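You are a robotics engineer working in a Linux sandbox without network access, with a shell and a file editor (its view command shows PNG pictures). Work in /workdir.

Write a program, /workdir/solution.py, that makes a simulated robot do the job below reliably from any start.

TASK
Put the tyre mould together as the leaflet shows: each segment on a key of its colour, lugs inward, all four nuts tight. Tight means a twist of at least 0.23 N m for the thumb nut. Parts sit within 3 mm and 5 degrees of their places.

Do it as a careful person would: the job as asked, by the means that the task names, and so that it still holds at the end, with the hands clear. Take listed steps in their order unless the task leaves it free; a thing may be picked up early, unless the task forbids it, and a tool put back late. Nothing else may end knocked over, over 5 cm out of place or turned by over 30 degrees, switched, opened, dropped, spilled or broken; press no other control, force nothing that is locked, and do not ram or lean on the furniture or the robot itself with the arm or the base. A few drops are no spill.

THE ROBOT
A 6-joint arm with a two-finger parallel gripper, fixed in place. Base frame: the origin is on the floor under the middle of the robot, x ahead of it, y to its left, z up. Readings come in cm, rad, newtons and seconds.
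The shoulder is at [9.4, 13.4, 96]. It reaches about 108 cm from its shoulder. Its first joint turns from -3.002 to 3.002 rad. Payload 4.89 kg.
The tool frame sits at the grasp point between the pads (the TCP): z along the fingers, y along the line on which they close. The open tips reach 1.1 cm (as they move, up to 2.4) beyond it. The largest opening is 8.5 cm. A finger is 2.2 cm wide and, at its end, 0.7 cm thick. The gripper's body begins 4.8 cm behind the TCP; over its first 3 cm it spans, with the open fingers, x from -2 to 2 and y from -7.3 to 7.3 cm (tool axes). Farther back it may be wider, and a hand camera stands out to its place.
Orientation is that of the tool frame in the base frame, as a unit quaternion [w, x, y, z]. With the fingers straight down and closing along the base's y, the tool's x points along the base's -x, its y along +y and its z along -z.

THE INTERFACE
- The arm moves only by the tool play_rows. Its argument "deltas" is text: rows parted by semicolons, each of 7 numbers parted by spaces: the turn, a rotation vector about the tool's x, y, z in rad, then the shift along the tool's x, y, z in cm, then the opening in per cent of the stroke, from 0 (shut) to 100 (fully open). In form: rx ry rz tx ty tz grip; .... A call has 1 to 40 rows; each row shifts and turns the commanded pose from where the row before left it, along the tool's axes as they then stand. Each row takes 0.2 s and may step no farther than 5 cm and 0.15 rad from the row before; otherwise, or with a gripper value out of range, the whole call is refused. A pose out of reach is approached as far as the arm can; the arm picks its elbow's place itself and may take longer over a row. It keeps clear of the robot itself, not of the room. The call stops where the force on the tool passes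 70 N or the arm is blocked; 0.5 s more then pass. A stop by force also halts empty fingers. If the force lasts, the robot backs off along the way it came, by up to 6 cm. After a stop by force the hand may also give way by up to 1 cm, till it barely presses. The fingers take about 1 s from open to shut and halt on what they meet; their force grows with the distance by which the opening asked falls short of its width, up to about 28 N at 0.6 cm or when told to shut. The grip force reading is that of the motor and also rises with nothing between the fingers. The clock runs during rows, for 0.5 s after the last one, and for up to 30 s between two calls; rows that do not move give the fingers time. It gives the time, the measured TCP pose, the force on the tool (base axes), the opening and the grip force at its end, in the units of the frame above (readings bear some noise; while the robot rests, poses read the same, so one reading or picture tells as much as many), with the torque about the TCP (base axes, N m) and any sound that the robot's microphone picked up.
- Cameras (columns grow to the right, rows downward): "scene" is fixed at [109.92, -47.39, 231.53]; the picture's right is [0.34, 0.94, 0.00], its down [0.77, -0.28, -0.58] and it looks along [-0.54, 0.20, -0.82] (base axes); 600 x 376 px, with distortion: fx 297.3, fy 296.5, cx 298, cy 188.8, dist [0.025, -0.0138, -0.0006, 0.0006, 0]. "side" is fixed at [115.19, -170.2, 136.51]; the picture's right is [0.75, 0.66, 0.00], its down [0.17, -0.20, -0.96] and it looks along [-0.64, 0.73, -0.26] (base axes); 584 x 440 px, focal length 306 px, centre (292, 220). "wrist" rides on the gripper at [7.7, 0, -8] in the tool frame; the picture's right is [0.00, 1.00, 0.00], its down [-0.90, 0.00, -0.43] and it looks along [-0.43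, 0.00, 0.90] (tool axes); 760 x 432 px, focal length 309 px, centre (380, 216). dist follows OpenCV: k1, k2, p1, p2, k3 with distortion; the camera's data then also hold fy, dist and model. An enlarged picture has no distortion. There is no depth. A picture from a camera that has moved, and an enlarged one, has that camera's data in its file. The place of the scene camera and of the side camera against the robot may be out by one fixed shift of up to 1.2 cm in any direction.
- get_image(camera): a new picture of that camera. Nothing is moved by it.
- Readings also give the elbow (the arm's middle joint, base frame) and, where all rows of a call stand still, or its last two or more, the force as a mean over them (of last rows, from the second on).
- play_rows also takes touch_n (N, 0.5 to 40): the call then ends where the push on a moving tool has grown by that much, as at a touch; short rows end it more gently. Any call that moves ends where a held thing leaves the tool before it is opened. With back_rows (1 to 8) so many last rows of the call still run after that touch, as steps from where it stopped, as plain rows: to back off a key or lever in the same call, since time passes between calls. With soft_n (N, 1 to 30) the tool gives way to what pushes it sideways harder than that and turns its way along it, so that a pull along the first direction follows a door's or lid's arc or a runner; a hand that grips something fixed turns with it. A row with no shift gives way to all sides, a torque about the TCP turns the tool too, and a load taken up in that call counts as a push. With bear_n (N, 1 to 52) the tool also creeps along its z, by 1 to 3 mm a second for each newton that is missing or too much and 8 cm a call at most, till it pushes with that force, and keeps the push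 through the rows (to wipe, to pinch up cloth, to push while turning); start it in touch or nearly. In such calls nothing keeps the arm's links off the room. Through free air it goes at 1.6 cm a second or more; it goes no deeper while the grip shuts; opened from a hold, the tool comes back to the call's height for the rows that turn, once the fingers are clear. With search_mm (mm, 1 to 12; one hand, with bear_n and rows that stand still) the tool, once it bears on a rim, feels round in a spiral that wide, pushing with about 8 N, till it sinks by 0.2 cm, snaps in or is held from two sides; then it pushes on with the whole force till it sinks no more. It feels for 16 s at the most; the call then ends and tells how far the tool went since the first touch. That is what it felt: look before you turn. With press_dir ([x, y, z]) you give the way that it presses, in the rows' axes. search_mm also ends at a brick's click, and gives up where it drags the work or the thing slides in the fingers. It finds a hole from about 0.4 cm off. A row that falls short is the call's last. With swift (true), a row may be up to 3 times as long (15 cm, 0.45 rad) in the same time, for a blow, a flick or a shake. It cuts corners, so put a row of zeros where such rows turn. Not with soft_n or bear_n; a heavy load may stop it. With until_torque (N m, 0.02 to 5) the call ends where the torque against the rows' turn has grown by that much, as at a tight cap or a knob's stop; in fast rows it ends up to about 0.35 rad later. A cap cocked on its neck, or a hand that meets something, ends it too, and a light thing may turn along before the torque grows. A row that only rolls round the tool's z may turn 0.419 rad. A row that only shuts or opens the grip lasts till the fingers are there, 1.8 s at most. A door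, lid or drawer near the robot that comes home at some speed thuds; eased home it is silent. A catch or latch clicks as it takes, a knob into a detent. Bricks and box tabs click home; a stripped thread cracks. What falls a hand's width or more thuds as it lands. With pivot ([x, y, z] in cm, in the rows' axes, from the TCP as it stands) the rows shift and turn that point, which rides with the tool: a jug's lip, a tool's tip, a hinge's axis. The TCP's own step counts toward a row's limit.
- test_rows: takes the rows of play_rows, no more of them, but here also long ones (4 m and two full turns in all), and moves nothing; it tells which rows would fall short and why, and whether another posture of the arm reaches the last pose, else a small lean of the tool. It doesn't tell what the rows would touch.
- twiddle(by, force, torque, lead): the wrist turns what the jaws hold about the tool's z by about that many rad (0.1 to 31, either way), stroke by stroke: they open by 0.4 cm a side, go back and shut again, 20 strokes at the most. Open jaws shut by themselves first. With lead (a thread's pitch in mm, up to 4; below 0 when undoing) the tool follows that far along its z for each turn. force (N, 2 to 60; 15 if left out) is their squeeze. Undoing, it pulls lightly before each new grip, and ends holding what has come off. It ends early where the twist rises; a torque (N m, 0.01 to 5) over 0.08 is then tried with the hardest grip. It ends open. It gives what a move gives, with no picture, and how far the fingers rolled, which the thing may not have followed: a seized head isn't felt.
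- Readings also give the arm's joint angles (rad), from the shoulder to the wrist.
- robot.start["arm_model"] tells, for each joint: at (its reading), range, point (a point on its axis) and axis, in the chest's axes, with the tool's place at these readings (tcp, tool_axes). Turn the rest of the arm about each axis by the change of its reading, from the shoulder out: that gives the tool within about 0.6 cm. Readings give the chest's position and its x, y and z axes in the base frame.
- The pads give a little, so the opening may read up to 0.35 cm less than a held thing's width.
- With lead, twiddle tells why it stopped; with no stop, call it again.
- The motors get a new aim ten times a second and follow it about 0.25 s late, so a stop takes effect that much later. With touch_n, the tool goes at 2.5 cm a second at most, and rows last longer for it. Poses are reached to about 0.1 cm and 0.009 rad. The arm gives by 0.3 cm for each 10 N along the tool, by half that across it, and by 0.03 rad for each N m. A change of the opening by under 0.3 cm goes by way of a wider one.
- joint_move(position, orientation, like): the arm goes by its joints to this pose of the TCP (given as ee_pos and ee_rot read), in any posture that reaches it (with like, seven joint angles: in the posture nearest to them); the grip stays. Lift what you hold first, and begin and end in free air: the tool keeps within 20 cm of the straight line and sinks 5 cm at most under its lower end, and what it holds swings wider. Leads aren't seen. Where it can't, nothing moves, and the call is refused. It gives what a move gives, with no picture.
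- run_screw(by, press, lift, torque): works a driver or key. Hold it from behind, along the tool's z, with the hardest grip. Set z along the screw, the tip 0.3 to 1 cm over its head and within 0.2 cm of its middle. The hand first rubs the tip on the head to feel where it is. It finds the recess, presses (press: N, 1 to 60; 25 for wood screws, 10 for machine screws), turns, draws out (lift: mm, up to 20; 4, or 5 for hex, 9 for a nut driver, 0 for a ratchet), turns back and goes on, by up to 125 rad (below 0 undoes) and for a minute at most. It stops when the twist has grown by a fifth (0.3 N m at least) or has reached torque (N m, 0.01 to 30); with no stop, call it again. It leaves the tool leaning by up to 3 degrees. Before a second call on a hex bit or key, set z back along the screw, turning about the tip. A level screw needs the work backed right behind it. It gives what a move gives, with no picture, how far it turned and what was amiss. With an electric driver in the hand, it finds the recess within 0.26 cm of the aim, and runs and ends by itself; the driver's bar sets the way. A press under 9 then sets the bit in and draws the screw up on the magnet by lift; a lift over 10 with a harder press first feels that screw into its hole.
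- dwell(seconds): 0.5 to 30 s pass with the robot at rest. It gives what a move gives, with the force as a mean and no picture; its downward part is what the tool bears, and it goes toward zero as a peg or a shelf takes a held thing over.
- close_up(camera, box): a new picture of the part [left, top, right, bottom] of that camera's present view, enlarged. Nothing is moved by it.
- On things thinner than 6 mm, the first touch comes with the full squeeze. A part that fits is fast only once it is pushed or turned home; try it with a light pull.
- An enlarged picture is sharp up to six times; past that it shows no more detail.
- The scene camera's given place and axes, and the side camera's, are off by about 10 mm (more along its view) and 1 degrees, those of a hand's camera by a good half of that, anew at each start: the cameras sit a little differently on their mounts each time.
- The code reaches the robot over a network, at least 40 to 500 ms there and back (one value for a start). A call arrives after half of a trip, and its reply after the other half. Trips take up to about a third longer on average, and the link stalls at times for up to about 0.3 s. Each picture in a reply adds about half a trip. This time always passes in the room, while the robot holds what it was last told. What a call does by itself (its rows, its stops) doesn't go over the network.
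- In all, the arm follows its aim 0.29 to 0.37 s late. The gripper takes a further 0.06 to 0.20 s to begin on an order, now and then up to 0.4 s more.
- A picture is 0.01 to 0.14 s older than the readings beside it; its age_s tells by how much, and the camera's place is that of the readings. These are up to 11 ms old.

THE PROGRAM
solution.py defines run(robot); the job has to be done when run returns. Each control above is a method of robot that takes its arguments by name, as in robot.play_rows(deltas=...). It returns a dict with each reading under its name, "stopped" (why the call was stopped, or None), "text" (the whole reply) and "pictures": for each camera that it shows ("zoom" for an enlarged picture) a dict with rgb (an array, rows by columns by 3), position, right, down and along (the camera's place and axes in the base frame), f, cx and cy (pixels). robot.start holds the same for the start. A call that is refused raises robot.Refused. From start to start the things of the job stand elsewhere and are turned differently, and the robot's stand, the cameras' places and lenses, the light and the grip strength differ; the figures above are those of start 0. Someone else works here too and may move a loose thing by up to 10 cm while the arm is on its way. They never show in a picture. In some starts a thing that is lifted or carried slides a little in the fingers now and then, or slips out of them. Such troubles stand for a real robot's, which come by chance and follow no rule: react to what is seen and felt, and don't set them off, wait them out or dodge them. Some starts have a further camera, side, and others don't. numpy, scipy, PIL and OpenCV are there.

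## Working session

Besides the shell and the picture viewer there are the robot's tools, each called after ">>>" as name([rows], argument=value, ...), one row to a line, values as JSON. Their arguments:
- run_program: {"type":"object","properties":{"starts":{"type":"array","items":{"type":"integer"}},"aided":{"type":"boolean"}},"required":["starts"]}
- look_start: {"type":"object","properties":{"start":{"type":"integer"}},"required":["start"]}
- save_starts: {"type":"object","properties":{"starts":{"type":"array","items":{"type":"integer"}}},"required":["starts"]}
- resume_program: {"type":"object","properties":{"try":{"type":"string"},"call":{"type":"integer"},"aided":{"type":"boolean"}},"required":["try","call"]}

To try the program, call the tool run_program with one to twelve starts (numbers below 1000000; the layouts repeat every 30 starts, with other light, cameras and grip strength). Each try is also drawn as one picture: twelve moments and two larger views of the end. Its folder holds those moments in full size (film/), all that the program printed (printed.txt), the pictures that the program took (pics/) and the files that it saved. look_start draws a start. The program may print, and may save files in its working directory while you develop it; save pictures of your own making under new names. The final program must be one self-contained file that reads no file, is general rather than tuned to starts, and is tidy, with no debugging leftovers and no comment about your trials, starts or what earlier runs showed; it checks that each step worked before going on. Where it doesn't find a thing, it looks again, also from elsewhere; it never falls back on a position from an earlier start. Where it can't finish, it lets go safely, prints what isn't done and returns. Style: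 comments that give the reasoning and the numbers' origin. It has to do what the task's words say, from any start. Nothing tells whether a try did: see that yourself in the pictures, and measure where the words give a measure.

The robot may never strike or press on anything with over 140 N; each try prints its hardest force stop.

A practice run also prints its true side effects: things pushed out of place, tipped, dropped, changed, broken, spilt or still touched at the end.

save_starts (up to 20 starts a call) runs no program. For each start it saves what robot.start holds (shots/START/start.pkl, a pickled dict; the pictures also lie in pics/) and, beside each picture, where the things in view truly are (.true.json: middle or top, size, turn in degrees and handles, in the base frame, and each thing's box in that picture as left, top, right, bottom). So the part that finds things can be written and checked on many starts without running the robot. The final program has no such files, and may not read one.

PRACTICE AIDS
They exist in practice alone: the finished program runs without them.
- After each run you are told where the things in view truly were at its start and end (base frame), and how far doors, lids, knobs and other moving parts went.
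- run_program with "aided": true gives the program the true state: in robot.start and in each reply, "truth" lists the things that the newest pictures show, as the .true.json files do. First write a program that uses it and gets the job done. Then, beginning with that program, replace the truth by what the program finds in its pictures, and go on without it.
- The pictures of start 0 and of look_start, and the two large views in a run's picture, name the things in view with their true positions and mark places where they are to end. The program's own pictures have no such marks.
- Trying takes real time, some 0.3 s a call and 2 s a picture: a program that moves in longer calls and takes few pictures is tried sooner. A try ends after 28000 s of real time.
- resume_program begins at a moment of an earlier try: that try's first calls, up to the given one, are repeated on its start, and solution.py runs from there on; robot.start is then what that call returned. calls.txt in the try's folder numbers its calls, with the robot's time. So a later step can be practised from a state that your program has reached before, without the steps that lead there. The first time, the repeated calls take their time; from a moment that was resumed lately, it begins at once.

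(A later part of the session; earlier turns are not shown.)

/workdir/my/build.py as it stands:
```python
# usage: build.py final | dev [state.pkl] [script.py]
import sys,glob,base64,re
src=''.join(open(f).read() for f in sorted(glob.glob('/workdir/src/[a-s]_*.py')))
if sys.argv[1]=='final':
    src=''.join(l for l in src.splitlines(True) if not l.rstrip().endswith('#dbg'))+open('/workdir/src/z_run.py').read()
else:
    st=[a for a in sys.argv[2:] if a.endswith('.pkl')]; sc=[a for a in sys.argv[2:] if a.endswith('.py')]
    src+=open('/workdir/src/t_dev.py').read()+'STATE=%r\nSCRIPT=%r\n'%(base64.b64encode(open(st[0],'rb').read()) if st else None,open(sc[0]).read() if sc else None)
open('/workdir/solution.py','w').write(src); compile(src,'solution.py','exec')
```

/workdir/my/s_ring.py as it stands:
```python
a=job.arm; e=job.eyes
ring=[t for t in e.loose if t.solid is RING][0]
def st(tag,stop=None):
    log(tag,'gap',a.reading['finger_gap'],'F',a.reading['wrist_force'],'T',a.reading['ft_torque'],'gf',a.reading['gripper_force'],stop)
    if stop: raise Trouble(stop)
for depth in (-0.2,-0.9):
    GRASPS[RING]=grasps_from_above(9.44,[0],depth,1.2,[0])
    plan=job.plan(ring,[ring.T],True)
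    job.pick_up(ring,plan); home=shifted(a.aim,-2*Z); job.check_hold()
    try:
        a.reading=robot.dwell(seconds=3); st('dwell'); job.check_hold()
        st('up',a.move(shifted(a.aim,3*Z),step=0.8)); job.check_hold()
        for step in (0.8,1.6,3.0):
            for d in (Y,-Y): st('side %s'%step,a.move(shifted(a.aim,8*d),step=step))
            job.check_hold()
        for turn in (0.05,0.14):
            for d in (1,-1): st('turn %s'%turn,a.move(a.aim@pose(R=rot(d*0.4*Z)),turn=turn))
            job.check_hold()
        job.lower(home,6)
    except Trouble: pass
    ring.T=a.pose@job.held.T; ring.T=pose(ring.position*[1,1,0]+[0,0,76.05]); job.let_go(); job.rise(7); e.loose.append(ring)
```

```bash
cd /workdir; cat src/i_job.py; cat my/dev.py; cat my/m.py; ls runs/012_start0 runs/010_start0 runs/010_start1
```

```text
# ----------------------------------------------------------------------------------------
# The job
# ----------------------------------------------------------------------------------------
def seat(angle, radius, height):
    """A part's place in the bed's frame, whose origin is the middle of its top face."""
    return pose(radius * heading(np.array(angle)) + height * Z, rot(angle * Z))


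QUARTERS = np.arange(4) * np.pi / 2
STUD_TOP, PITCH = 7.0, 1.25
# The leaflet's steps: the part, its places, and the height at which its underside meets what guides it.
STEPS = ((LOWER, [seat(0, 0, 1.1)], 4.0),
         (COARSE, [seat(a, 7.55, 2.2) for a in QUARTERS], 0.7),
         (FINE, [seat(a + np.pi / 4, 7.55, 2.2) for a in QUARTERS], 4.4),
         (CORE, [seat(0, 0, 3.3)], 4.0),
         (RING, [seat(0, 0, 1.2)], 4.4),
         (BUSH, [seat(a + np.pi / 4, 11.4, 2.2) for a in QUARTERS], STUD_TOP),
         (UPPER, [seat(0, 0, 5.7)], STUD_TOP),
         (NUT, [seat(a + np.pi / 4, 11.4, 6.0) for a in QUARTERS], STUD_TOP))
# How far over its place the hand lets go of a part: the ring, because a finger is inside it.
LET_GO = {RING: 3.55, NUT: 0.8}
Plan = namedtuple("Plan", "cost grasp part opening goal")


class Job:
    def __init__(self, robot):
        self.robot, self.arm = robot, Arm(robot)
        self.eyes = Eyes(robot, self.arm)
        self.held = None  # the part in the hand, with its pose in the tool's frame

    # ---- planning

    def hand_cost(self, relief, tool, width, opening):
        if tool[2, 2] > -0.3 or not (self.arm.reaches(tool) and self.arm.reaches(shifted(tool, 12 * Z))):
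            return np.inf
        _, last, _, _, lowest = self.arm.joints(tool)
        # The wrist's housings have a radius of 6 cm and must pass over the parts.
        if lowest < self.eyes.bench + 13:
            return np.inf
        return relief.crowding(apply(tool, hand_points(width, opening))) + 0.15 * abs(last)

    def plan(self, thing, goals, final):
        """The grasp that leaves the hand most room, both where the part lies and at one of the goals."""
        relief, best = self.eyes.relief(without=thing), Plan(np.inf, None, None, None, None)
        for grasp in GRASPS[thing.solid]:
            if final and not grasp.final or grasp.cost > best.cost:
                continue
            picks = [(self.hand_cost(relief, T @ grasp.tool, grasp.width, min(grasp.width + spare, STROKE)) + extra,
                      T, min(grasp.width + spare, STROKE))
                     for T in equivalents(thing.solid, thing.T) for spare, extra in ((1.5, 0), (0.7, 2.5))]
            pick_cost, part, opening = min(picks, key=lambda pick: pick[0])
            if grasp.cost + pick_cost > best.cost:
                continue
            turned_to = self.arm.lean_and_yaw(part @ grasp.tool)[3]
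            for goal in goals:
                tool = goal @ grasp.tool
                cost = grasp.cost + pick_cost + self.hand_cost(relief, tool, grasp.width, grasp.width + 0.6)
                if cost < best.cost:
                    cost += 0.15 * abs(self.arm.lean_and_yaw(tool)[3] - turned_to)
                    best = min(best, Plan(cost, grasp, part, opening, goal), key=lambda plan: plan.cost)
        return best

    # ---- moving

    def travel(self, goal):
        """Up, across and down, with the tips and what they hold 1 cm over the studs' tops on the way."""
        points = np.array([(x, 0, 2.4) for x in (-1.1, 1.1)] + [CAMERA[:3, 3] + 2.6 * X])
        if self.held:
            points = np.vstack([points, self.held.cloud])
        floor = self.eyes.bed.position[2] + STUD_TOP + 1.0
        ends = [shifted(T, max(0, floor - apply(T, points)[:, 2].min()) * Z) for T in (self.arm.aim, goal)]
        poses = self.arm.path([*ends, goal], 4.8, 0.145)
        stopped = self.arm.play(poses)
        if stopped:
            raise Trouble("stopped on the way: " + stopped)

    def lower(self, goal, force):
        """Moves to a pose unless something pushes back. Returns by how much the hand fell short."""
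        stopped = self.arm.move(goal, step=0.5, touch_n=force)
        short = (self.arm.pose[:3, 3] - goal[:3, 3])
        log("    lower: short", short, "force", self.arm.reading["wrist_force"], (stopped or "")[:45])  #dbg
        if stopped and "as was asked" not in stopped:
            raise Trouble(stopped)
        return norm(short) if stopped else 0.0

    def rise(self, by):
        return self.arm.move(shifted(self.arm.aim, by * Z))

    # ---- picking up

    def inspect(self, thing):
        """Measures a loose part from where the hand is. False if it is no longer there."""
        view = self.eyes.look(thing.position, 1.25 * thing.solid.radius + 1)
        T, score = measure([view], thing.solid, thing.T, (0.5, 0.5, 0.05, 0.005, 0.005, 0.2), (0.7, 0.7, 0.3, 0.15, 0.15, 0.3))
        log("    inspect: moved", T[:3, 3] - thing.position, "tilt %.1f score %.2f" % (np.degrees(tilt(T)), score))  #dbg
        thing.T = T
        return score > 0.3

    def pick_up(self, thing, plan):
        self.arm.gap = plan.opening
        part = inv(thing.T) @ plan.part
        self.travel(shifted(plan.part @ plan.grasp.tool, 7 * Z))
        if not self.inspect(thing):
            self.eyes.loose.remove(thing)
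            raise Trouble("the %s is not where it was" % thing.solid.name)
        tool = thing.T @ part @ plan.grasp.tool
        self.arm.settle(shifted(tool, 2.5 * Z))
        if self.lower(tool, 6) > 0.35:
            raise Trouble("the fingers met something")
        in_hand = inv(self.arm.pose) @ thing.T @ part
        gap = self.arm.grip(0)
        log("    grip: gap %.2f for %.2f" % (gap, plan.grasp.width), "force", self.arm.reading["wrist_force"], "in hand", in_hand[:3, 3])  #dbg
        if not -0.7 < gap - plan.grasp.width < 0.3:
            raise Trouble("the fingers did not close on the %s" % thing.solid.name)
        self.eyes.loose.remove(thing)
        # Shutting the fingers has drawn the part to the middle between them, and square to the pads.
        ideal = inv(plan.grasp.tool)
        self.held = Thing(thing.solid, shifted(ideal, (in_hand[:3, 3] - ideal[:3, 3]) * [1, 0, 1]))
        stopped = self.arm.move(shifted(self.arm.aim, 2 * Z), step=0.7)
        log("    lifted: gap", self.arm.reading["finger_gap"], "force", self.arm.reading["wrist_force"], self.arm.reading["ft_torque"], stopped)  #dbg

    def check_hold(self):
        """Measures how the part sits in the fingers; it may have slid."""
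        solid, tool = self.held.solid, self.arm.pose
        expected = tool @ self.held.T
        view = self.eyes.look(expected[:3, 3], 1.1 * solid.radius + 0.6)
        turn = 0.005 if solid in (LOWER, CORE, BUSH, NUT) else 0.05
        T, score = measure([view], solid, expected, (0.15, 0.1, 0.05, turn, turn, turn), (0.5, 0.2, 0.5, 0.1, 0.2, 0.1), tool[:3, :3])
        change = inv(tool) @ T @ inv(self.held.T)  #dbg
        log("    hold: moved", (inv(tool) @ T)[:3, 3] - self.held.position, "turned", np.degrees(rotvec(change[:3, :3])), "score %.2f" % score, "gap", self.arm.reading["finger_gap"])  #dbg
        self.held.T = inv(tool) @ T

    def check_bed(self):
        view = self.eyes.look()
        for thing in self.eyes.mould[1:] + ([Thing(self.held.solid, self.arm.pose @ self.held.T)] if self.held else []):
            view.claim(thing)
        T, score = fit([view], BED, self.eyes.bed.T, WIDE_FIT[2:], FLAT)
        log("    bed: moved", T[:3, 3] - self.eyes.bed.position, "turned %.2f score %.2f" % (np.degrees(wrap(azimuth(T[:3, 0]) - azimuth(self.eyes.bed.T[:3, 0]))), score))  #dbg
        self.eyes.bed.T = T

    def let_go(self):
        self.arm.grip(self.arm.reading["finger_gap"] + 0.8)
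        self.held = None

    # ---- fitting

    def insert(self, place, entry):
        """Takes the held part down onto its pin, key or stud. 'place' is where to let go, in the bed's frame."""
        solid = self.held.solid
        underside = place[2, 3] - solid.middle[2]

        def tool(lift, outward=0.0):
            return self.eyes.bed.T @ place @ pose((outward, 0, lift)) @ inv(self.held.T)

        # A segment comes down 0.35 cm too far out, where its wedge leaves 0.15 cm to each neighbour.
        outward = 0.35 if solid in (COARSE, FINE) else 0.0
        self.travel(tool(STUD_TOP + 1 - underside, outward))
        self.check_bed()
        self.check_hold()
        self.arm.settle(tool(entry + 0.4 - underside, outward))
        short = self.lower(tool(-0.2, outward), 8)
        if short > 0.45:
            raise Trouble("the %s did not go home" % solid.name)
        if outward:
            self.arm.move(shifted(self.arm.aim, 0.15 * Z))
            self.lower(shifted(self.arm.aim, tool(0, -0.1)[:3, 3] - tool(0, outward)[:3, 3]), 6)

    def check_place(self, solid, place):
        goal = self.eyes.bed.T @ place
        view = self.eyes.look(goal[:3, 3], 1.2 * solid.radius + 1)
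        T, score = fit([view], solid, goal, WIDE_FIT, (0.3, 0.3, 0.3, 0.05, 0.05, 0.05))
        error = inv(goal) @ T
        log("    placed: off", error[:3, 3], "turned", np.degrees(rotvec(error[:3, :3])), "score %.2f" % score)  #dbg

    def tighten(self):
        for _ in range(6):
            reply = self.arm.reading = self.robot.twiddle(by=31, force=15, torque=0.3, lead=PITCH)
            self.arm.aim = self.arm.pose
            log("    twiddle:", reply["text"], "tip", self.arm.pose[2, 3] - self.eyes.bed.position[2])  #dbg
            if reply["stopped"]:
                break
        self.arm.gap = 3.4
        self.held = None

    def install(self, solid, places, entry):
        bed = self.eyes.bed.T
        raised = [shifted(place, LET_GO.get(solid, 0) * Z) for place in places]
        goals = [T for place in raised for T in (equivalents(solid, bed @ place)[::2 if solid in (BUSH, CORE) else 1])]
        if solid is UPPER:
            goals = [bed @ raised[0] @ pose(R=rot(a * Z)) for a in QUARTERS]
        things = [thing for thing in self.eyes.loose if thing.solid is solid]
        if not things:
            raise Trouble("no %s was found" % solid.name)
        plan, thing = min(((self.plan(thing, goals, True), thing) for thing in things), key=lambda pair: pair[0].cost)
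        log("  plan: cost %.1f opening %.1f" % (plan.cost, plan.opening or 0), thing.position, "t", self.arm.reading["t"])  #dbg
        if plan.cost > 40:
            raise Trouble("no grasp for the %s" % solid.name)
        place = inv(bed) @ plan.goal
        self.pick_up(thing, plan)
        self.insert(place, entry)
        if solid is NUT:
            self.tighten()
        else:
            self.let_go()
        self.rise(7)
        place = shifted(place, -LET_GO.get(solid, 0) * Z)
        self.check_place(solid, place)
        self.eyes.fitted.append((solid, place))

    def open_places(self, solid, places):
        return [place for place in places if not any(
            other is solid and norm(place[:3, 3] - taken[:3, 3]) < 1 for other, taken in self.eyes.fitted)]

    def begin(self):
        self.eyes.calibrate(self.eyes.find_bed())
        views = self.eyes.survey()
        self.eyes.take_stock(views, self.eyes.cells)
        self.eyes.map_ground(views)

    def run(self):
        if self.eyes.bed is None:
            self.begin()
        for solid, places, entry in STEPS:
            for _ in self.open_places(solid, places):
                checkpoint(self)  #dbg
                log(solid.name)  #dbg
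                try:
                    self.install(solid, self.open_places(solid, places), entry)
                except Trouble as trouble:
                    log("  TROUBLE", trouble)
                    self.let_go()
                    self.rise(8)
import sys,pickle,glob,json,time,os
for _f in sorted(glob.glob('/workdir/src/[a-s]_*.py')): exec(compile(open(_f).read(),_f,'exec'))
def loadpic(run,n,kind='zoom'):
    p=json.load(open(f'/workdir/runs/{run}/pics/{n}_{kind}.json')); p={k:np.array(v) for k,v in p.items()}; p['rgb']=cv2.imread(f'/workdir/runs/{run}/pics/{n}_{kind}.png')[:,:,::-1]; return p
def draw(view,items,k=1,crop=None,text=None,size=None):
    im=np.clip(view.rgb[:,:,::-1],0,255).astype(np.uint8)
    o=np.zeros(2)
    if crop is not None:
        uv,d=view.project(np.array(crop[0],float)); h=crop[1]*view.focal/d; o=uv-h; k=size/(2*h)
        im=cv2.warpAffine(im,np.array([[k,0,-k*(o[0]-.5)-.5],[0,k,-k*(o[1]-.5)-.5]]),(size,size),flags=cv2.INTER_CUBIC)
    else: im=cv2.resize(im,None,fx=k,fy=k,interpolation=cv2.INTER_CUBIC)
    for solid,T in items:
        P,D,_=solid.outline(apply(inv(T),view.eye)); P=apply(T,P); D=D@T[:3,:3].T
        uv,d=view.project(P); ok=view.shows(uv,d); e=view.project(P+0.15*solid.spacing*D)[0]-uv
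        for a,b in zip(uv[ok],e[ok]):
            cv2.line(im,tuple((((a-b-o)*k-.5)*16).astype(int)),tuple((((a+b-o)*k-.5)*16).astype(int)),(0,255,0),1,cv2.LINE_AA,4)
    if text: cv2.putText(im,text,(3,14),0,.45,(0,255,255),1)
    return im
def mosaic(ims,cols,out='/workdir/my/a.png'):
    h=max(i.shape[0] for i in ims); w=max(i.shape[1] for i in ims)
    ims=[cv2.copyMakeBorder(i,0,h-i.shape[0],0,w-i.shape[1],0) for i in ims]
    while len(ims)%cols: ims.append(ims[0]*0)
    cv2.imwrite(out,np.vstack([np.hstack(ims[i:i+cols]) for i in range(0,len(ims),cols)]))
np.set_printoptions(suppress=True,linewidth=200,precision=3)
log=print
def state(run,n=None):
    fs=sorted(glob.glob(f'/workdir/runs/{run}/state*.pkl'),key=lambda f:int(f.split('state')[-1][:-4]))
    return pickle.load(open(fs[-1] if n is None else f'/workdir/runs/{run}/state{n}.pkl','rb'))
def view(run,n,gap=4,S=None):
    S=S or state(run); kind='zoom' if os.path.exists(f'/workdir/runs/{run}/pics/{n:03d}_zoom.png') else 'wrist'
    return View(loadpic(run,'%03d'%n,kind),gap,S['mount'],S['grey'])
import cv2,numpy as np,sys,glob
# usage: m.py out cols scale flip files...
out,cols,sc,flip=sys.argv[1],int(sys.argv[2]),float(sys.argv[3]),int(sys.argv[4])
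ims=[]
for f in sys.argv[5:]:
    im=cv2.imread(f)
    if flip: im=im[::-1,::-1].copy()
    if ims: im=cv2.resize(im,(ims[0].shape[1],ims[0].shape[0]),interpolation=cv2.INTER_AREA)
    else: im=cv2.resize(im,None,fx=sc,fy=sc,interpolation=cv2.INTER_AREA)
    cv2.putText(im,f.split('/')[-1][:-4],(3,14),0,0.5,(0,255,255),1)
    ims.append(im)
while len(ims)%cols: ims.append(np.zeros_like(ims[0]))
cv2.imwrite(out,np.vstack([np.hstack(ims[i:i+cols]) for i in range(0,len(ims),cols)]))
runs/010_start0:
calls.txt
film
film.png
pics
printed.txt
solution.py
state109.pkl
state127.pkl
state147.pkl
state168.pkl
state187.pkl
state205.pkl
state223.pkl
state234.pkl
state254.pkl
state26.pkl
state275.pkl
state297.pkl
state307.pkl
state327.pkl
state346.pkl
state355.pkl
state374.pkl
state47.pkl
state70.pkl
state91.pkl

runs/010_start1:
calls.txt
film
film.png
pics
printed.txt
solution.py
state102.pkl
state120.pkl
state139.pkl
state157.pkl
state170.pkl
state188.pkl
state208.pkl
state221.pkl
state239.pkl
state258.pkl
state26.pkl
state279.pkl
state289.pkl
state302.pkl
state320.pkl
state330.pkl
state334.pkl
state46.pkl
state65.pkl
state83.pkl

runs/012_start0:
calls.txt
film
film.png
log.txt
pics
printed.txt
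solution.py
```

```bash
cd /workdir; cat runs/012_start0/log.txt; cat runs/012_start0/printed.txt | tail -20; cat runs/010_start1/printed.txt | cut -c1-200 | head -150
```

```text
Traceback (most recent call last):
  File "solution.py", line 1324, in run
    exec(SCRIPT, dict(globals(), job=job, robot=robot)) if SCRIPT else job.run()
    ~~~~^^^^^^^^^^^^^^^^^^^^^^^^^^^^^^^^^^^^^^^^^^^^^^^
  File "<string>", line 9, in <module>
  File "solution.py", line 1153, in pick_up
    part = inv(thing.T) @ plan.part
           ~~~~~~~~~~~~~^~~~~~~~~~~
ValueError: matmul: Input operand 1 does not have enough dimensions (has 0, gufunc core with signature (n?,k),(k,m?)->(n?,m?) requires 1)

real 0 cpu 3 robot 23
#26 found closing ring [81.28 11.54 76.12] tilt 0 score 0.51
#26 found upper plate [32.72 60.97 76.76] tilt 0 score 0.49
#26 found lower plate [81.3  11.54 76.09] tilt 1 score 0.53
#26 found bead core [21.08 38.   75.72] tilt 15 score 0.42
#26 found fine segment [72.5  -9.38 77.07] tilt 0 score 0.50
#26 found fine segment [63.77 -2.5  77.05] tilt 1 score 0.47
#26 found coarse segment [ 7.94 63.8  76.24] tilt 0 score 0.47
#26 found fine segment [58.67  4.87 77.14] tilt 1 score 0.46
#26 found fine segment [75.67 -1.96 77.07] tilt 1 score 0.45
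#26 found coarse segment [16.6  49.14 77.08] tilt 3 score 0.44
#26 found coarse segment [25.02 46.73 77.08] tilt 4 score 0.42
#26 found coarse segment [15.21 71.76 76.26] tilt 0 score 0.40
#26 found bush [47.21 63.58 76.35] tilt 0 score 0.59
#26 found bush [15.31 40.74 76.32] tilt 0 score 0.58
#26 found bush [28.61 42.14 77.14] tilt 0 score 0.58
#26 found bush [38.73 26.7  76.34] tilt 0 score 0.58
#26 found thumb nut [75.23 32.62 75.85] tilt 14 score 0.33
#26 found thumb nut [47.76 12.34 75.15] tilt 9 score 0.33
#26 found thumb nut [39.93 20.43 75.23] tilt 9 score 0.32
#26 found thumb nut [54.76  9.77 75.93] tilt 11 score 0.30
#26 lower plate
#26   plan: cost 0.4 opening 6.3 [81.3  11.54 76.09] t 35.1
#28     inspect: moved [ 0.06  0.03 -0.13] tilt 2.5 score 0.38
#33     lower: short [-0.07 -0.09  0.05] force [ 0.5 -0.2  0. ] None
#34     grip: gap 4.64 for 4.80 force [-0.5  0.5 -0.3] in hand [-0.08  0.09  2.07]
#35     lifted: gap 4.64 force [ 0.  -0.4 -2.7] [-0.01 -0.03 -0.02] None
#37     bed: moved [ 0.    0.04 -0.02] turned 0.00 score 0.61
#38     hold: moved [-0.11  0.02  0.25] turned [-0.65  2.4   0.72] score 0.25 gap 4.64
#44     lower: short [0.09 0.06 2.91] force [ 3.3 -1.3 -2.8] stopped in row 6: the force on the tool changed by as much as was asked; the commanded pose now lies on the row's line, as far along as the
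#44   TROUBLE stopped in row 6: the force on the tool changed by as much as was asked; the commanded pose now lies on the row's line, as far along as the tool got
#46 coarse segment
#46   plan: cost 0.2 opening 4.3 [16.6  49.14 77.08] t 97.1
#48     inspect: moved [-0.11 -0.01  0.03] tilt 0.7 score 0.65
#52     lower: short [ 0.04 -0.16 -0.02] force [ 0.2 -0.3 -0.1] None
#53     grip: gap 2.92 for 2.80 force [-0.4 -0.9  0.3] in hand [-0.16  0.19  2.75]
#54     lifted: gap 2.92 force [-1.  -0.2 -2. ] [ 0.04  0.01 -0.02] None
#56     bed: moved [ 0.06 -0.07  0.01] turned -0.09 score 0.58
#57     hold: moved [-0.03  0.11 -0.02] turned [-0.22 -0.48  1.26] score 0.58 gap 2.92
#63     lower: short [-0.   -0.09  0.35] force [-1.1 -0.2 -1.9] stopped in row 3: the force on the tool changed by as much as was asked; the commanded pose now lies on the row's line, as far along as 
#63   TROUBLE stopped in row 3: the force on the tool changed by as much as was asked; the commanded pose now lies on the row's line, as far along as the tool got
#65 coarse segment
#65   plan: cost 0.4 opening 4.3 [15.21 71.76 76.26] t 127.3
#67     inspect: moved [ 0.03  0.04 -0.05] tilt 0.8 score 0.60
#70     lower: short [-0.    0.12 -0.08] force [ 0.6 -0.9 -0.4] None
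#71     grip: gap 2.88 for 2.80 force [-0.7 -0.8  0.2] in hand [-0.01 -0.27  2.68]
#72     lifted: gap 2.88 force [ 0.3  0.4 -2. ] [0.01 0.   0.01] None
#74     bed: moved [-0.08  0.09 -0.01] turned 0.12 score 0.54
#75     hold: moved [ 0.03 -0.08 -0.11] turned [ 0.52 -0.07 -0.17] score 0.62 gap 2.88
#81     lower: short [-0.02 -0.02  0.25] force [ 0.  -0.7 -1.1] stopped in row 3: the force on the tool changed by as much as was asked; the commanded pose now lies on the row's line, as far along as 
#81   TROUBLE stopped in row 3: the force on the tool changed by as much as was asked; the commanded pose now lies on the row's line, as far along as the tool got
#83 coarse segment
#83   plan: cost 0.4 opening 4.3 [ 7.94 63.8  76.24] t 157.4
#85     inspect: moved [-0.03 -0.01 -0.01] tilt 0.7 score 0.58
#89     lower: short [0.24 0.06 0.02] force [0.3 0.2 0.3] None
#90     grip: gap 2.94 for 2.80 force [ 0.3 -0.1 -0.3] in hand [-0.08  0.1   2.78]
#91     lifted: gap 2.94 force [-0.8 -0.1 -1.9] [-0.01  0.01  0.02] None
#93     bed: moved [ 0.01 -0.02  0.  ] turned -0.03 score 0.53
#94     hold: moved [ 0.01 -0.08 -0.01] turned [-0.2  -0.49 -0.89] score 0.60 gap 2.94
#100     lower: short [0.37 0.12 2.27] force [-0.8  0.4  5.7] stopped in row 2: the force on the tool changed by as much as was asked; the commanded pose now lies on the row's line, as far along as th
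#100   TROUBLE stopped in row 2: the force on the tool changed by as much as was asked; the commanded pose now lies on the row's line, as far along as the tool got
#102 coarse segment
#102   plan: cost 0.5 opening 4.3 [25.02 46.73 77.08] t 189.9
#104     inspect: moved [-0.06  0.12 -0.04] tilt 0.7 score 0.63
#107     lower: short [ 0.06  0.07 -0.05] force [-0.2  0.   0.4] None
#108     grip: gap 2.86 for 2.80 force [0.1 0.5 0.3] in hand [0.08 0.11 2.72]
#109     lifted: gap 2.86 force [ 0.7 -0.4 -1.7] [-0.03  0.02 -0.04] None
#111     bed: moved [ 0.05 -0.04 -0.01] turned -0.11 score 0.50
#112     hold: moved [ 0.03  0.13 -0.03] turned [-0.29 -0.02  0.27] score 0.56 gap 2.86
#118     lower: short [0.33 0.19 2.37] force [-1.6 -2.4  7.2] stopped in row 2: the force on the tool changed by as much as was asked; the commanded pose now lies on the row's line, as far along as th
#118   TROUBLE stopped in row 2: the force on the tool changed by as much as was asked; the commanded pose now lies on the row's line, as far along as the tool got
#120 fine segment
#120   plan: cost 3.4 opening 4.3 [72.5  -9.38 77.07] t 218.1
#122     inspect: moved [ 0.02  0.02 -0.03] tilt 0.6 score 0.60
#126     lower: short [0.01 0.02 0.07] force [-0.2 -1.   0.6] None
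#127     grip: gap 2.93 for 2.80 force [0.1 0.3 0. ] in hand [ 1.17 -0.06  3.18]
#128     lifted: gap 2.93 force [-0.1  0.6 -1.7] [-0.03 -0.01  0.  ] None
#130     bed: moved [-0.03  0.04  0.01] turned 0.13 score 0.51
#131     hold: moved [-0.06 -0.03  0.05] turned [-2.59 -0.79 -0.9 ] score 0.37 gap 2.93
#137     lower: short [0.03 0.05 0.3 ] force [-1.1 -0.5  1.7] stopped in row 11: the force on the tool changed by as much as was asked; the commanded pose now lies on the row's line, as far along as t
#137   TROUBLE stopped in row 11: the force on the tool changed by as much as was asked; the commanded pose now lies on the row's line, as far along as the tool got
#139 fine segment
#139   plan: cost 3.5 opening 4.3 [75.67 -1.96 77.07] t 252.1
#141     inspect: moved [ 0.02  0.02 -0.01] tilt 0.5 score 0.56
#144     lower: short [ 0.    0.   -0.07] force [ 0.4 -0.3  0.2] None
#145     grip: gap 2.93 for 2.80 force [ 1.1 -0.2  0.4] in hand [-1.17  0.05  3.06]
#146     lifted: gap 2.93 force [ 0.9  0.1 -1. ] [0.02 0.   0.  ] None
#148     bed: moved [ 0.01 -0.01  0.01] turned 0.02 score 0.39
#149     hold: moved [ 0.07  0.04 -0.09] turned [-0.15 -0.16 -0.67] score 0.52 gap 2.93
#155     lower: short [0.06 0.02 0.72] force [ 0.6 -0.2 -1.9] stopped in row 11: the force on the tool changed by as much as was asked; the commanded pose now lies on the row's line, as far along as t
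#155   TROUBLE stopped in row 11: the force on the tool changed by as much as was asked; the commanded pose now lies on the row's line, as far along as the tool got
#157 fine segment
#157   plan: cost 3.7 opening 4.3 [58.67  4.87 77.14] t 283.0
#159     inspect: moved [ 0.04 -0.05 -0.09] tilt 0.9 score 0.58
#165     lower: short [ 0.04 -0.1   0.16] force [ 0.5  0.  -0.7] None
#166     grip: gap 2.90 for 2.80 force [0.7 0.5 0.5] in hand [ 1.27 -0.08  3.29]
#167     lifted: gap 2.9 force [-0.5  0.1 -1.4] [-0.04 -0.01  0.02] None
#168   TROUBLE stopped on the way: stopped in row 14: the held thing left the tool; the commanded pose is now the measured one
#170 fine segment
#170   plan: cost 3.7 opening 4.3 [63.77 -2.5  77.05] t 307.3
#172     inspect: moved [-0.06  0.06 -0.03] tilt 1.0 score 0.61
#175     lower: short [-0.15 -0.16  0.02] force [ 0.  -0.6  0.1] None
#176     grip: gap 2.94 for 2.80 force [ 0.6 -0.8  0.3] in hand [ 0.98 -0.12  3.1 ]
#177     lifted: gap 2.94 force [-0.3  0.  -1.5] [0.05 0.   0.  ] None
#179     bed: moved [-0.01  0.   -0.01] turned -0.04 score 0.44
#180     hold: moved [-0.13 -0.04 -0.03] turned [-1.85 -1.63 -1.35] score 0.37 gap 2.94
#186     lower: short [ 0.04 -0.01  4.71] force [ 0.  -0.1 -1.3] stopped in row 3: the force on the tool changed by as much as was asked; the commanded pose now lies on the row's line, as far along as
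#186   TROUBLE stopped in row 3: the force on the tool changed by as much as was asked; the commanded pose now lies on the row's line, as far along as the tool got
#188 bead core
#188   plan: cost 0.1 opening 6.9 [21.08 38.   75.72] t 337.7
#190     inspect: moved [0.01 0.02 0.  ] tilt 15.0 score 0.60
#195     lower: short [ 0.02 -0.11 -0.06] force [-0.5 -0.7 -0.8] None
#196     grip: gap 5.29 for 5.40 force [ 0.2 -0.5  0.1] in hand [-0.01  0.12  1.47]
#197     lifted: gap 5.29 force [-0.4  0.  -3.3] [-0.02  0.    0.  ] None
#199     bed: moved [ 0.03 -0.01  0.01] turned -0.14 score 0.27
#200     hold: moved [ 0.05 -0.02  0.06] turned [0.13 0.43 0.01] score 0.51 gap 5.29
#206     lower: short [ 0.02 -0.    1.79] force [-0.1  0.1 -3.9] stopped in row 4: the force on the tool changed by as much as was asked; the commanded pose now lies on the row's line, as far along as
#206   TROUBLE stopped in row 4: the force on the tool changed by as much as was asked; the commanded pose now lies on the row's line, as far along as the tool got
#208 closing ring
#208   plan: cost 0.1 opening 2.7 [81.28 11.54 76.12] t 369.1
#210     inspect: moved [-0.01  0.01 -0.02] tilt 0.1 score 0.55
#216     lower: short [0.04 0.01 0.19] force [ 0.5  0.2 -0.4] None
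#217     grip: gap 1.26 for 1.20 force [ 0.   0.5 -0.3] in hand [ 0.03 -9.45  2.42]
#218     lifted: gap 1.26 force [-0.8  0.3 -4.1] [ 0.27 -0.03 -0.04] None
#219   TROUBLE stopped on the way: stopped in row 5: the held thing left the tool; the commanded pose is now the measured one
#221 bush
#221   plan: cost 1.3 opening 3.3 [38.73 26.7  76.34] t 389.9
#223     inspect: moved [ 0.01  0.02 -0.14] tilt 0.2 score 0.62
#229     lower: short [-0.04 -0.06  0.03] force [-0.2 -0.1 -0.3] None
#230     grip: gap 1.74 for 1.80 force [ 0.4  0.  -0.7] in hand [-0.06  0.04  2.95]
#231     lifted: gap 1.74 force [ 0.  -0.1 -0.9] [-0.02  0.02  0.01] None
#233     bed: moved [-0.03 -0.01  0.01] turned 0.13 score 0.40
#234     hold: moved [ 0.02 -0.02  0.06] turned [ 0.35  3.   -0.02] score 0.48 gap 1.65
#237     lower: short [0.06 0.05 0.13] force [-0.5 -0.4  0.2] stopped in row 16: the force on the tool changed by as much as was asked; the commanded pose now lies on the row's line, as far along as t
#237   TROUBLE stopped in row 16: the force on the tool changed by as much as was asked; the commanded pose now lies on the row's line, as far along as the tool got
#239 bush
#239   plan: cost 1.3 opening 3.3 [28.61 42.14 77.14] t 420.8
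#241     inspect: moved [ 0.05  0.07 -0.15] tilt 0.1 score 0.59
#245     lower: short [-0.01 -0.04 -0.08] force [0.  0.7 0. ] None
#246     grip: gap 1.78 for 1.80 force [ 0.4 -0.4 -0.6] in hand [-0.05  0.03  2.84]
#247     lifted: gap 1.78 force [ 0.2 -0.4 -1.3] [-0.04 -0.02  0.02] None
#249     bed: moved [ 0.03 -0.02 -0.01] turned 0.07 score 0.36
#250     hold: moved [-0.07  0.    0.01] turned [-0.04  0.51 -0.  ] score 0.49 gap 1.78
#256     lower: short [0.05 0.05 4.54] force [ 1.8  2.7 -0.1] stopped in row 9: the force on the tool changed by as much as was asked; the commanded pose now lies on the row's line, as far along as th
#256   TROUBLE stopped in row 9: the force on the tool changed by as much as was asked; the commanded pose now lies on the row's line, as far along as the tool got
#258 bush
#258   plan: cost 1.3 opening 3.3 [47.21 63.58 76.35] t 450.9
#260     inspect: moved [ 0.02  0.02 -0.09] tilt 0.3 score 0.60
#266     lower: short [ 0.07 -0.08 -0.09] force [0.1 0.2 0.3] None
#267     grip: gap 1.80 for 1.80 force [-0.7  0.6  0.1] in hand [0.01 0.08 2.83]
#268     lifted: gap 1.8 force [-0.3 -0.8 -0.9] [0.   0.02 0.02] None
```

View /workdir/start0/pics/000_scene.png

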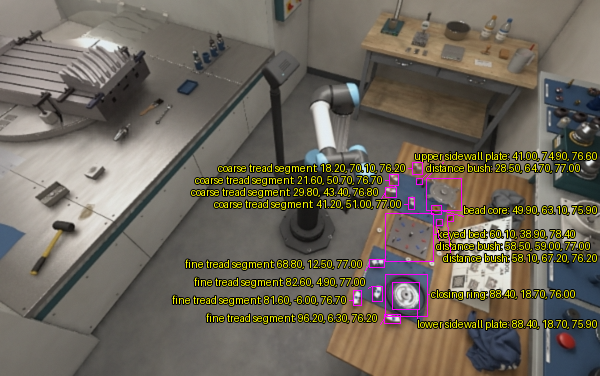

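```bash
cd /workdir; sed -i 's/plan=job.plan(ring,\[ring.T\],True)/plan=job.plan(ring,equivalents(RING,ring.T),True)/; s/for depth in (-0.2,-0.9):/for depth in (-0.9,-0.5):/' my/s_ring.py; python3 my/build.py dev runs/010_start0/state26.pkl my/s_ring.py
```

```text
(no output)
```

>>> resume_program(try="010_start0", call=26)

```text
start 0: the program ran to its end; ended at 109 s after 64 calls; force stops 0; side effects: none; picture: runs/013_start0/film.png
truly, at the start (base frame, cm): keyed bed middle [60.1, 38.9, 78.4], turned -45.0 degrees; lower sidewall plate middle [88.4, 18.7, 75.9], turned -45.0 degrees; bead core middle [49.9, 63.1, 75.9], turned 132.0 degrees; closing ring middle [88.4, 18.7, 76.0], turned -45.0 degrees; upper sidewall plate middle [41.0, 74.9, 76.6], turned 42.0 degrees; coarse tread segment middle [18.2, 70.1, 76.2], turned 3.0 degrees; fine tread segment middle [68.8, 12.5, 77.0], turned 74.0 degrees; coarse tread segment middle [41.2, 51.0, 77.0], turned -27.0 degrees; fine tread segment middle [82.6, 4.9, 77.0], turned -45.0 degrees; coarse tread segment middle [21.6, 50.7, 76.7], turned -174.0 degrees; fine tread segment middle [81.6, -6.0, 76.7], turned 139.0 degrees; coarse tread segment middle [29.8, 43.4, 76.8], turned -136.0 degrees; fine tread segment middle [96.2, 6.3, 76.2], turned -123.0 degrees; distance bush middle [58.5, 59.0, 77.0], turned -98.0 degrees; distance bush middle [58.1, 67.2, 76.2], turned 114.0 degrees; distance bush middle [28.5, 64.7, 77.0], turned -7.0 degrees
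truly, at the end (base frame, cm): keyed bed middle [60.1, 38.9, 78.4], turned -45.0 degrees; lower sidewall plate middle [88.4, 18.6, 75.9], turned -45.0 degrees; bead core middle [49.9, 63.1, 75.9], turned 132.0 degrees; closing ring middle [87.7, 18.7, 76.0], turned -45.0 degrees; upper sidewall plate middle [41.0, 74.9, 76.6], turned 42.0 degrees; coarse tread segment middle [18.2, 70.1, 76.2], turned 3.0 degrees; fine tread segment middle [68.8, 12.5, 77.0], turned 74.0 degrees; coarse tread segment middle [41.2, 51.0, 77.0], turned -27.0 degrees; fine tread segment middle [82.6, 4.9, 77.0], turned -45.0 degrees; coarse tread segment middle [21.6, 50.7, 76.7], turned -174.0 degrees; fine tread segment middle [81.6, -6.0, 76.7], turned 139.0 degrees; coarse tread segment middle [29.8, 43.4, 76.8], turned -136.0 degrees; fine tread segment middle [96.2, 6.3, 76.2], turned -123.0 degrees; distance bush middle [58.5, 59.0, 77.0], turned -98.0 degrees; distance bush middle [58.1, 67.2, 76.2], turned 114.0 degrees; distance bush middle [28.5, 64.7, 77.0], turned -7.0 degrees
real 179 cpu 4 robot 109
```

```bash
cd /workdir; cut -c1-170 runs/013_start0/log.txt; ls runs/013_start0/pics
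```

```text
#28     inspect: moved [0.03 0.1  0.01] tilt 0.3 score 0.63
#33     lower: short [-0.13 -0.08 -0.1 ] force [-0.2  0.3  0.5] 
#34     grip: gap 1.26 for 1.20 force [ 0.9 -0.4  0.4] in hand [-0.1   9.51  1.43]
#35     lifted: gap 1.26 force [-0.6  0.8 -4. ] [-0.35 -0.04 -0.01] None
#36     hold: moved [0.2  0.1  0.31] turned [ 1.27  1.13 -0.17] score 0.62 gap 1.26
#37 dwell gap 1.26 F [ 0.1 -1.1 -3.9] T [-0.43 -0.02  0.  ] gf 27.9 None
#38     hold: moved [ 0.02 -0.    0.01] turned [-0.09  0.14  0.32] score 0.64 gap 1.26
#39 up gap 1.26 F [-0.2 -1.  -4.3] T [-0.37 -0.05  0.  ] gf 27.2 None
#40     hold: moved [-0.02 -0.04 -0.  ] turned [ 0.03 -0.03  0.56] score 0.62 gap 1.26
#41 side 0.8 gap 1.26 F [ 0.  -0.4 -4.3] T [-0.4  -0.06  0.  ] gf 27.5 None
#42 side 0.8 gap 1.26 F [-1.  -0.3 -5.6] T [-0.39 -0.05 -0.01] gf 28.5 None
#43     hold: moved [ 0.01  0.02 -0.01] turned [ 0.19 -0.11  0.52] score 0.63 gap 1.26
#44 side 1.6 gap 1.26 F [ 0.3 -0.6 -4.4] T [-0.4  -0.04 -0.03] gf 27.3 None
#45 side 1.6 gap 1.26 F [-0.4 -0.2 -4.8] T [-0.41 -0.05  0.03] gf 27.6 None
#46     hold: moved [-0.02 -0.01 -0.  ] turned [ 0.05 -0.06 -0.06] score 0.63 gap 1.26
#47 side 3.0 gap 1.26 F [-0.3  1.3 -4.2] T [-0.41 -0.03  0.  ] gf 27.4 None
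#48 side 3.0 gap 1.26 F [-0.5  0.2 -4.6] T [-0.41 -0.04 -0.01] gf 27.6 None
#49     hold: moved [ 0.04 -0.03  0.01] turned [ 0.08  0.02 -0.05] score 0.62 gap 1.26
#50 turn 0.05 gap 1.26 F [ 0.3  0.1 -3.6] T [-0.38  0.15 -0.02] gf 27.5 None
#51 turn 0.05 gap 1.26 F [ 0.4  0.  -4.3] T [-0.36 -0.02 -0.03] gf 27.9 None
#52     hold: moved [-0.05  0.03  0.01] turned [ 0.2   0.07 -0.05] score 0.63 gap 1.26
#53 turn 0.14 gap 1.26 F [-0.8 -0.2 -4.6] T [-0.4   0.13  0.01] gf 28.4 None
#54 turn 0.14 gap 1.26 F [-0.5  0.6 -4.5] T [-0.41 -0.04 -0.02] gf 28.2 None
#55     hold: moved [ 0.02 -0.05  0.06] turned [0.34 0.35 0.45] score 0.60 gap 1.26
#56     lower: short [-0.27 -0.03 -0.  ] force [-0.3 -0.1 -3.2] 
#60     inspect: moved [-0.09 -0.    0.1 ] tilt 0.2 score 0.65
#65     lower: short [-0.09  0.12  0.05] force [ 0.1 -0.2 -0.6] 
#66     grip: gap 1.25 for 1.20 force [-0.4  1.4 -0.2] in hand [-0.06 -9.55  2.01]
#67     lifted: gap 1.25 force [-0.2  0.  -5.1] [0.4  0.01 0.  ] None
#68     hold: moved [0.14 0.1  0.25] turned [-1.94  0.24  1.05] score 0.66 gap 1.25
#69 dwell gap 1.25 F [-0.1 -0.1 -3.6] T [0.39 0.01 0.02] gf 28.0 None
#70     hold: moved [ 0.04 -0.    0.03] turned [-0.2   0.11  0.35] score 0.64 gap 1.25
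#71 up gap 1.25 F [-0.5 -0.1 -4.6] T [ 0.43 -0.02 -0.02] gf 27.7 None
#72     hold: moved [-0.   -0.    0.03] turned [ 0.05 -0.06  0.3 ] score 0.63 gap 1.25
#73 side 0.8 gap 1.25 F [-0.7 -0.1 -4.5] T [ 0.42 -0.03 -0.03] gf 27.6 None
#74 side 0.8 gap 1.25 F [ 0.2  0.1 -3.4] T [0.43 0.01 0.01] gf 27.8 None
#75     hold: moved [0.01 0.02 0.07] turned [-0.4   0.19  0.29] score 0.63 gap 1.25
#76 side 1.6 gap 1.25 F [ 0.6  0.6 -4.1] T [ 0.4  -0.02 -0.03] gf 28.1 None
#77 side 1.6 gap 1.25 F [ 0.3 -1.  -4.5] T [ 0.38 -0.04  0.02] gf 27.8 None
#78     hold: moved [-0.02 -0.03  0.05] turned [-0.27 -0.06  0.1 ] score 0.64 gap 1.25
#79 side 3.0 gap 1.33 F [-0.1  0.  -3.7] T [ 0.39 -0.03 -0.02] gf 27.7 None
#80 side 3.0 gap 1.44 F [ 0.4  0.1 -3.6] T [ 0.22 -0.02  0.03] gf 28.0 None
#81     hold: moved [0.17 0.06 0.01] turned [-2.24  0.25  0.55] score 0.14 gap 1.44
#82 turn 0.05 gap 1.44 F [ 0.1  0.  -2.7] T [ 0.22 -0.1   0.02] gf 28.0 None
#83 turn 0.05 gap 1.44 F [ 1.9  0.3 -3.3] T [0.18 0.01 0.04] gf 27.4 None
#84     hold: moved [ 0.08  0.17 -0.08] turned [-3.82 -2.   -1.13] score 0.18 gap 1.44
#85 turn 0.14 gap 1.38 F [ 0.   0.1 -3.4] T [ 0.17 -0.04 -0.02] gf 28.0 None
#86 turn 0.14 gap 1.42 F [ 0.7 -1.3 -4.7] T [ 0.32 -0.01 -0.01] gf 27.7 None
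#87     hold: moved [0.01 0.01 0.01] turned [-0.76  0.05 -0.21] score 0.17 gap 1.42
#88     lower: short [-0.14  0.    0.44] force [ 0.3  0.2 -2.8] stopped in row 11: the force on the tool chan
031_wrist.json
031_wrist.png
033_zoom.json
033_zoom.png
043_zoom.json
043_zoom.png
045_zoom.json
045_zoom.png
048_zoom.json
048_zoom.png
052_zoom.json
052_zoom.png
055_zoom.json
055_zoom.png
059_zoom.json
059_zoom.png
063_zoom.json
063_zoom.png
066_zoom.json
066_zoom.png
072_zoom.json
072_zoom.png
082_zoom.json
082_zoom.png
084_zoom.json
084_zoom.png
087_zoom.json
087_zoom.png
091_zoom.json
091_zoom.png
094_zoom.json
094_zoom.png
098_zoom.json
098_zoom.png
102_zoom.json
102_zoom.png
105_zoom.json
105_zoom.png
```

```bash
cd /workdir; grep -n -i -E "nut|upper|twiddle" -A9 runs/010_start0/printed.txt | tail -75 | cut -c1-260; grep -n "twiddle" runs/010_start0/calls.txt | head -3
```

```text
8-#26 found fine segment [82.63  5.09 77.18] tilt 2 score 0.41
9-#26 found coarse segment [30.03 43.18 76.96] tilt 12 score 0.41
10-#26 found fine segment [96.34  6.03 76.42] tilt 1 score 0.41
11-#26 found fine segment [68.43 12.6  77.2 ] tilt 1 score 0.40
--
17:#26 found thumb nut [75.12 78.54 76.26] tilt 88 score 0.44
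18:#26 found thumb nut [78.68 40.9  75.1 ] tilt 15 score 0.38
19:#26 found thumb nut [75.03 48.18 75.19] tilt 15 score 0.34
20:#26 found thumb nut [72.65 29.72 76.12] tilt 15 score 0.33
21-#26 lower plate
22-#26   plan: cost 0.4 opening 6.3 [88.4  18.63 76.07] t 22.8
23-#28     inspect: moved [-0.02  0.11 -0.11] tilt 2.7 score 0.40
24-#34     lower: short [-0.09 -0.08 -0.11] force [0.4 0.2 0.6] None
25-#35     grip: gap 4.77 for 4.80 force [-0.1  0.8  2.6] in hand [-0.1   0.08  1.91]
26-#36     lifted: gap 4.77 force [ 0.   0.2 -2.5] [-0.01 -0.02  0.  ] None
27-#38     bed: moved [-0.    0.01 -0.01] turned 0.03 score 0.59
28-#39     hold: moved [-0.1   0.04  0.05] turned [-3.03 -1.89  0.66] score 0.30 gap 4.77
29-#45     lower: short [0.15 0.02 1.33] force [ 0.   0.9 -3. ] stopped in row 9: the force on the tool changed by as much as was asked; the commanded pose now lies on the row's line, as far along as the tool got
--
166:#307 upper plate
167-#307   plan: cost 0.5 opening 5.5 [41.01 74.88 76.61] t 390.6
168-#309     inspect: moved [-0.02  0.04  0.06] tilt 3.9 score 0.51
169-#314     lower: short [-0.11 -0.06  0.01] force [-0.1 -0.3 -0.1] None
170-#315     grip: gap 3.98 for 4.00 force [ 0.2 -0.9  0.5] in hand [-0.02  0.13  1.79]
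171-#316     lifted: gap 3.98 force [-0.3 -0.5 -4.5] [ 0.02 -0.04  0.04] None
172-#318     bed: moved [-0.03 -0.01 -0.  ] turned 0.06 score 0.64
173-#319     hold: moved [0.18 0.05 0.08] turned [-0.92  4.65  1.07] score 0.33 gap 3.98
174-#325     lower: short [0.09 0.18 3.5 ] force [-0.6  0.  -0.9] stopped in row 2: the force on the tool changed by as much as was asked; the commanded pose now lies on the row's line, as far along as the tool got
175-#325   TROUBLE stopped in row 2: the force on the tool changed by as much as was asked; the commanded pose now lies on the row's line, as far along as the tool got
176:#327 thumb nut
177-#327   plan: cost 0.0 opening 4.0 [75.03 48.18 75.19] t 416.4
178-#329     inspect: moved [-0.03  0.06  0.  ] tilt 13.2 score 0.25
179-#333     lower: short [ 0.13 -0.05  0.12] force [0.  1.  0.4] None
180-#334     grip: gap 2.79 for 2.50 force [ 0.1 -0.2  2.9] in hand [0.12 0.09 2.38]
181-#335     lifted: gap 2.79 force [-0.3 -0.3 -1. ] [ 0.   -0.04  0.  ] None
182-#337     bed: moved [ 0.03  0.06 -0.02] turned -0.13 score 0.22
183-#338     hold: moved [ 0.22  0.01 -0.05] turned [ 0.53  2.73 -0.02] score 0.26 gap 2.79
184-#344     lower: short [-0.15 -0.16  0.38] force [-1.   0.   1.1] stopped in row 2: the force on the tool changed by as much as was asked; the commanded pose now lies on the row's line, as far along as the tool got
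185-#344   TROUBLE stopped in row 2: the force on the tool changed by as much as was asked; the commanded pose now lies on the row's line, as far along as the tool got
186:#346 thumb nut
187-#346   plan: cost 0.2 opening 4.0 [72.65 29.72 76.12] t 437.6
188-#348     inspect: moved [-0.1   0.11  0.02] tilt 11.7 score 0.29
189-#352     lower: short [0.06 0.15 0.04] force [-0.5 -0.3 -0.5] None
190-#353     grip: gap 2.85 for 2.50 force [-0.1 -0.5  0.2] in hand [ 0.   -0.16  2.31]
191:#353   TROUBLE the fingers did not close on the thumb nut
192:#355 thumb nut
193-#355   plan: cost 0.1 opening 4.0 [72.55 29.83 76.14] t 448.5
194-#357     inspect: moved [0.03 0.16 0.04] tilt 10.2 score 0.31
195-#360     lower: short [-0.07  0.18  0.06] force [ 0.3  0.4 -0.1] None
196-#361     grip: gap 2.74 for 2.50 force [0.1 0.3 0.3] in hand [-0.08 -0.17  2.36]
197-#362     lifted: gap 2.74 force [ 0.4 -0.9 -1.3] [-0.02 -0.01  0.  ] None
198-#364     bed: moved [ 0.01 -0.01 -0.  ] turned 0.06 score 0.19
199-#365     hold: moved [ 0.12  0.01 -0.04] turned [ 0.52  3.35 -0.04] score 0.31 gap 2.74
200-#371     lower: short [-0.11 -0.01  0.06] force [-2.2 -2.3  0.6] None
201:#372     twiddle: t: 485.6
202-ee_pos: [59.71, 27.51, 86.0]
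203-ee_rot: [0.026, -0.339, 0.94, -0.006]
204-wrist_force: [-0.3, -0.7, 0.1]
205-mean force: [0.11, 0.05, 1.23]
206-ft_torque: [-0.01, 0.02, -0.01]
207-finger_gap: 0.0
208-gripper_force: 16.6
209-joint angles: [0.253, 0.424, 0.0, 1.841, 2.321, 1.578, -0.44]
210-elbow: [23.04, 4.7, 134.62]
--
218:#374 thumb nut
219-#374   plan: cost 0.9 opening 4.0 [78.68 40.9  75.1 ] t 486.6
220-#376     inspect: moved [-0.03  0.09  0.03] tilt 13.7 score 0.25
221-#380     lower: short [ 0.01 -0.28  0.28] force [ 0.2 -0.1  0. ] None
222-#381     grip: gap 2.74 for 2.50 force [-0.4  0.   0.3] in hand [-0.16  0.21  2.59]
223-#382     lifted: gap 2.74 force [ 0.4 -1.4 -1.3] [-0.04 -0.02  0.01] None
224-#384     bed: moved [-0.07 -0.15  0.03] turned 0.31 score 0.29
225-#385     hold: moved [ 0.06 -0.    0.04] turned [-0.29  1.76  0.  ] score 0.21 gap 2.74
226-#391     lower: short [ 0.04 -0.15  0.26] force [0.2 0.5 0.3] stopped in row 2: the force on the tool changed by as much as was asked; the commanded pose now lies on the row's line, as far along as the tool got
227-#391   TROUBLE stopped in row 2: the force on the tool changed by as much as was asked; the commanded pose now lies on the row's line, as far along as the tool got
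372:372 485.6 s twiddle
```

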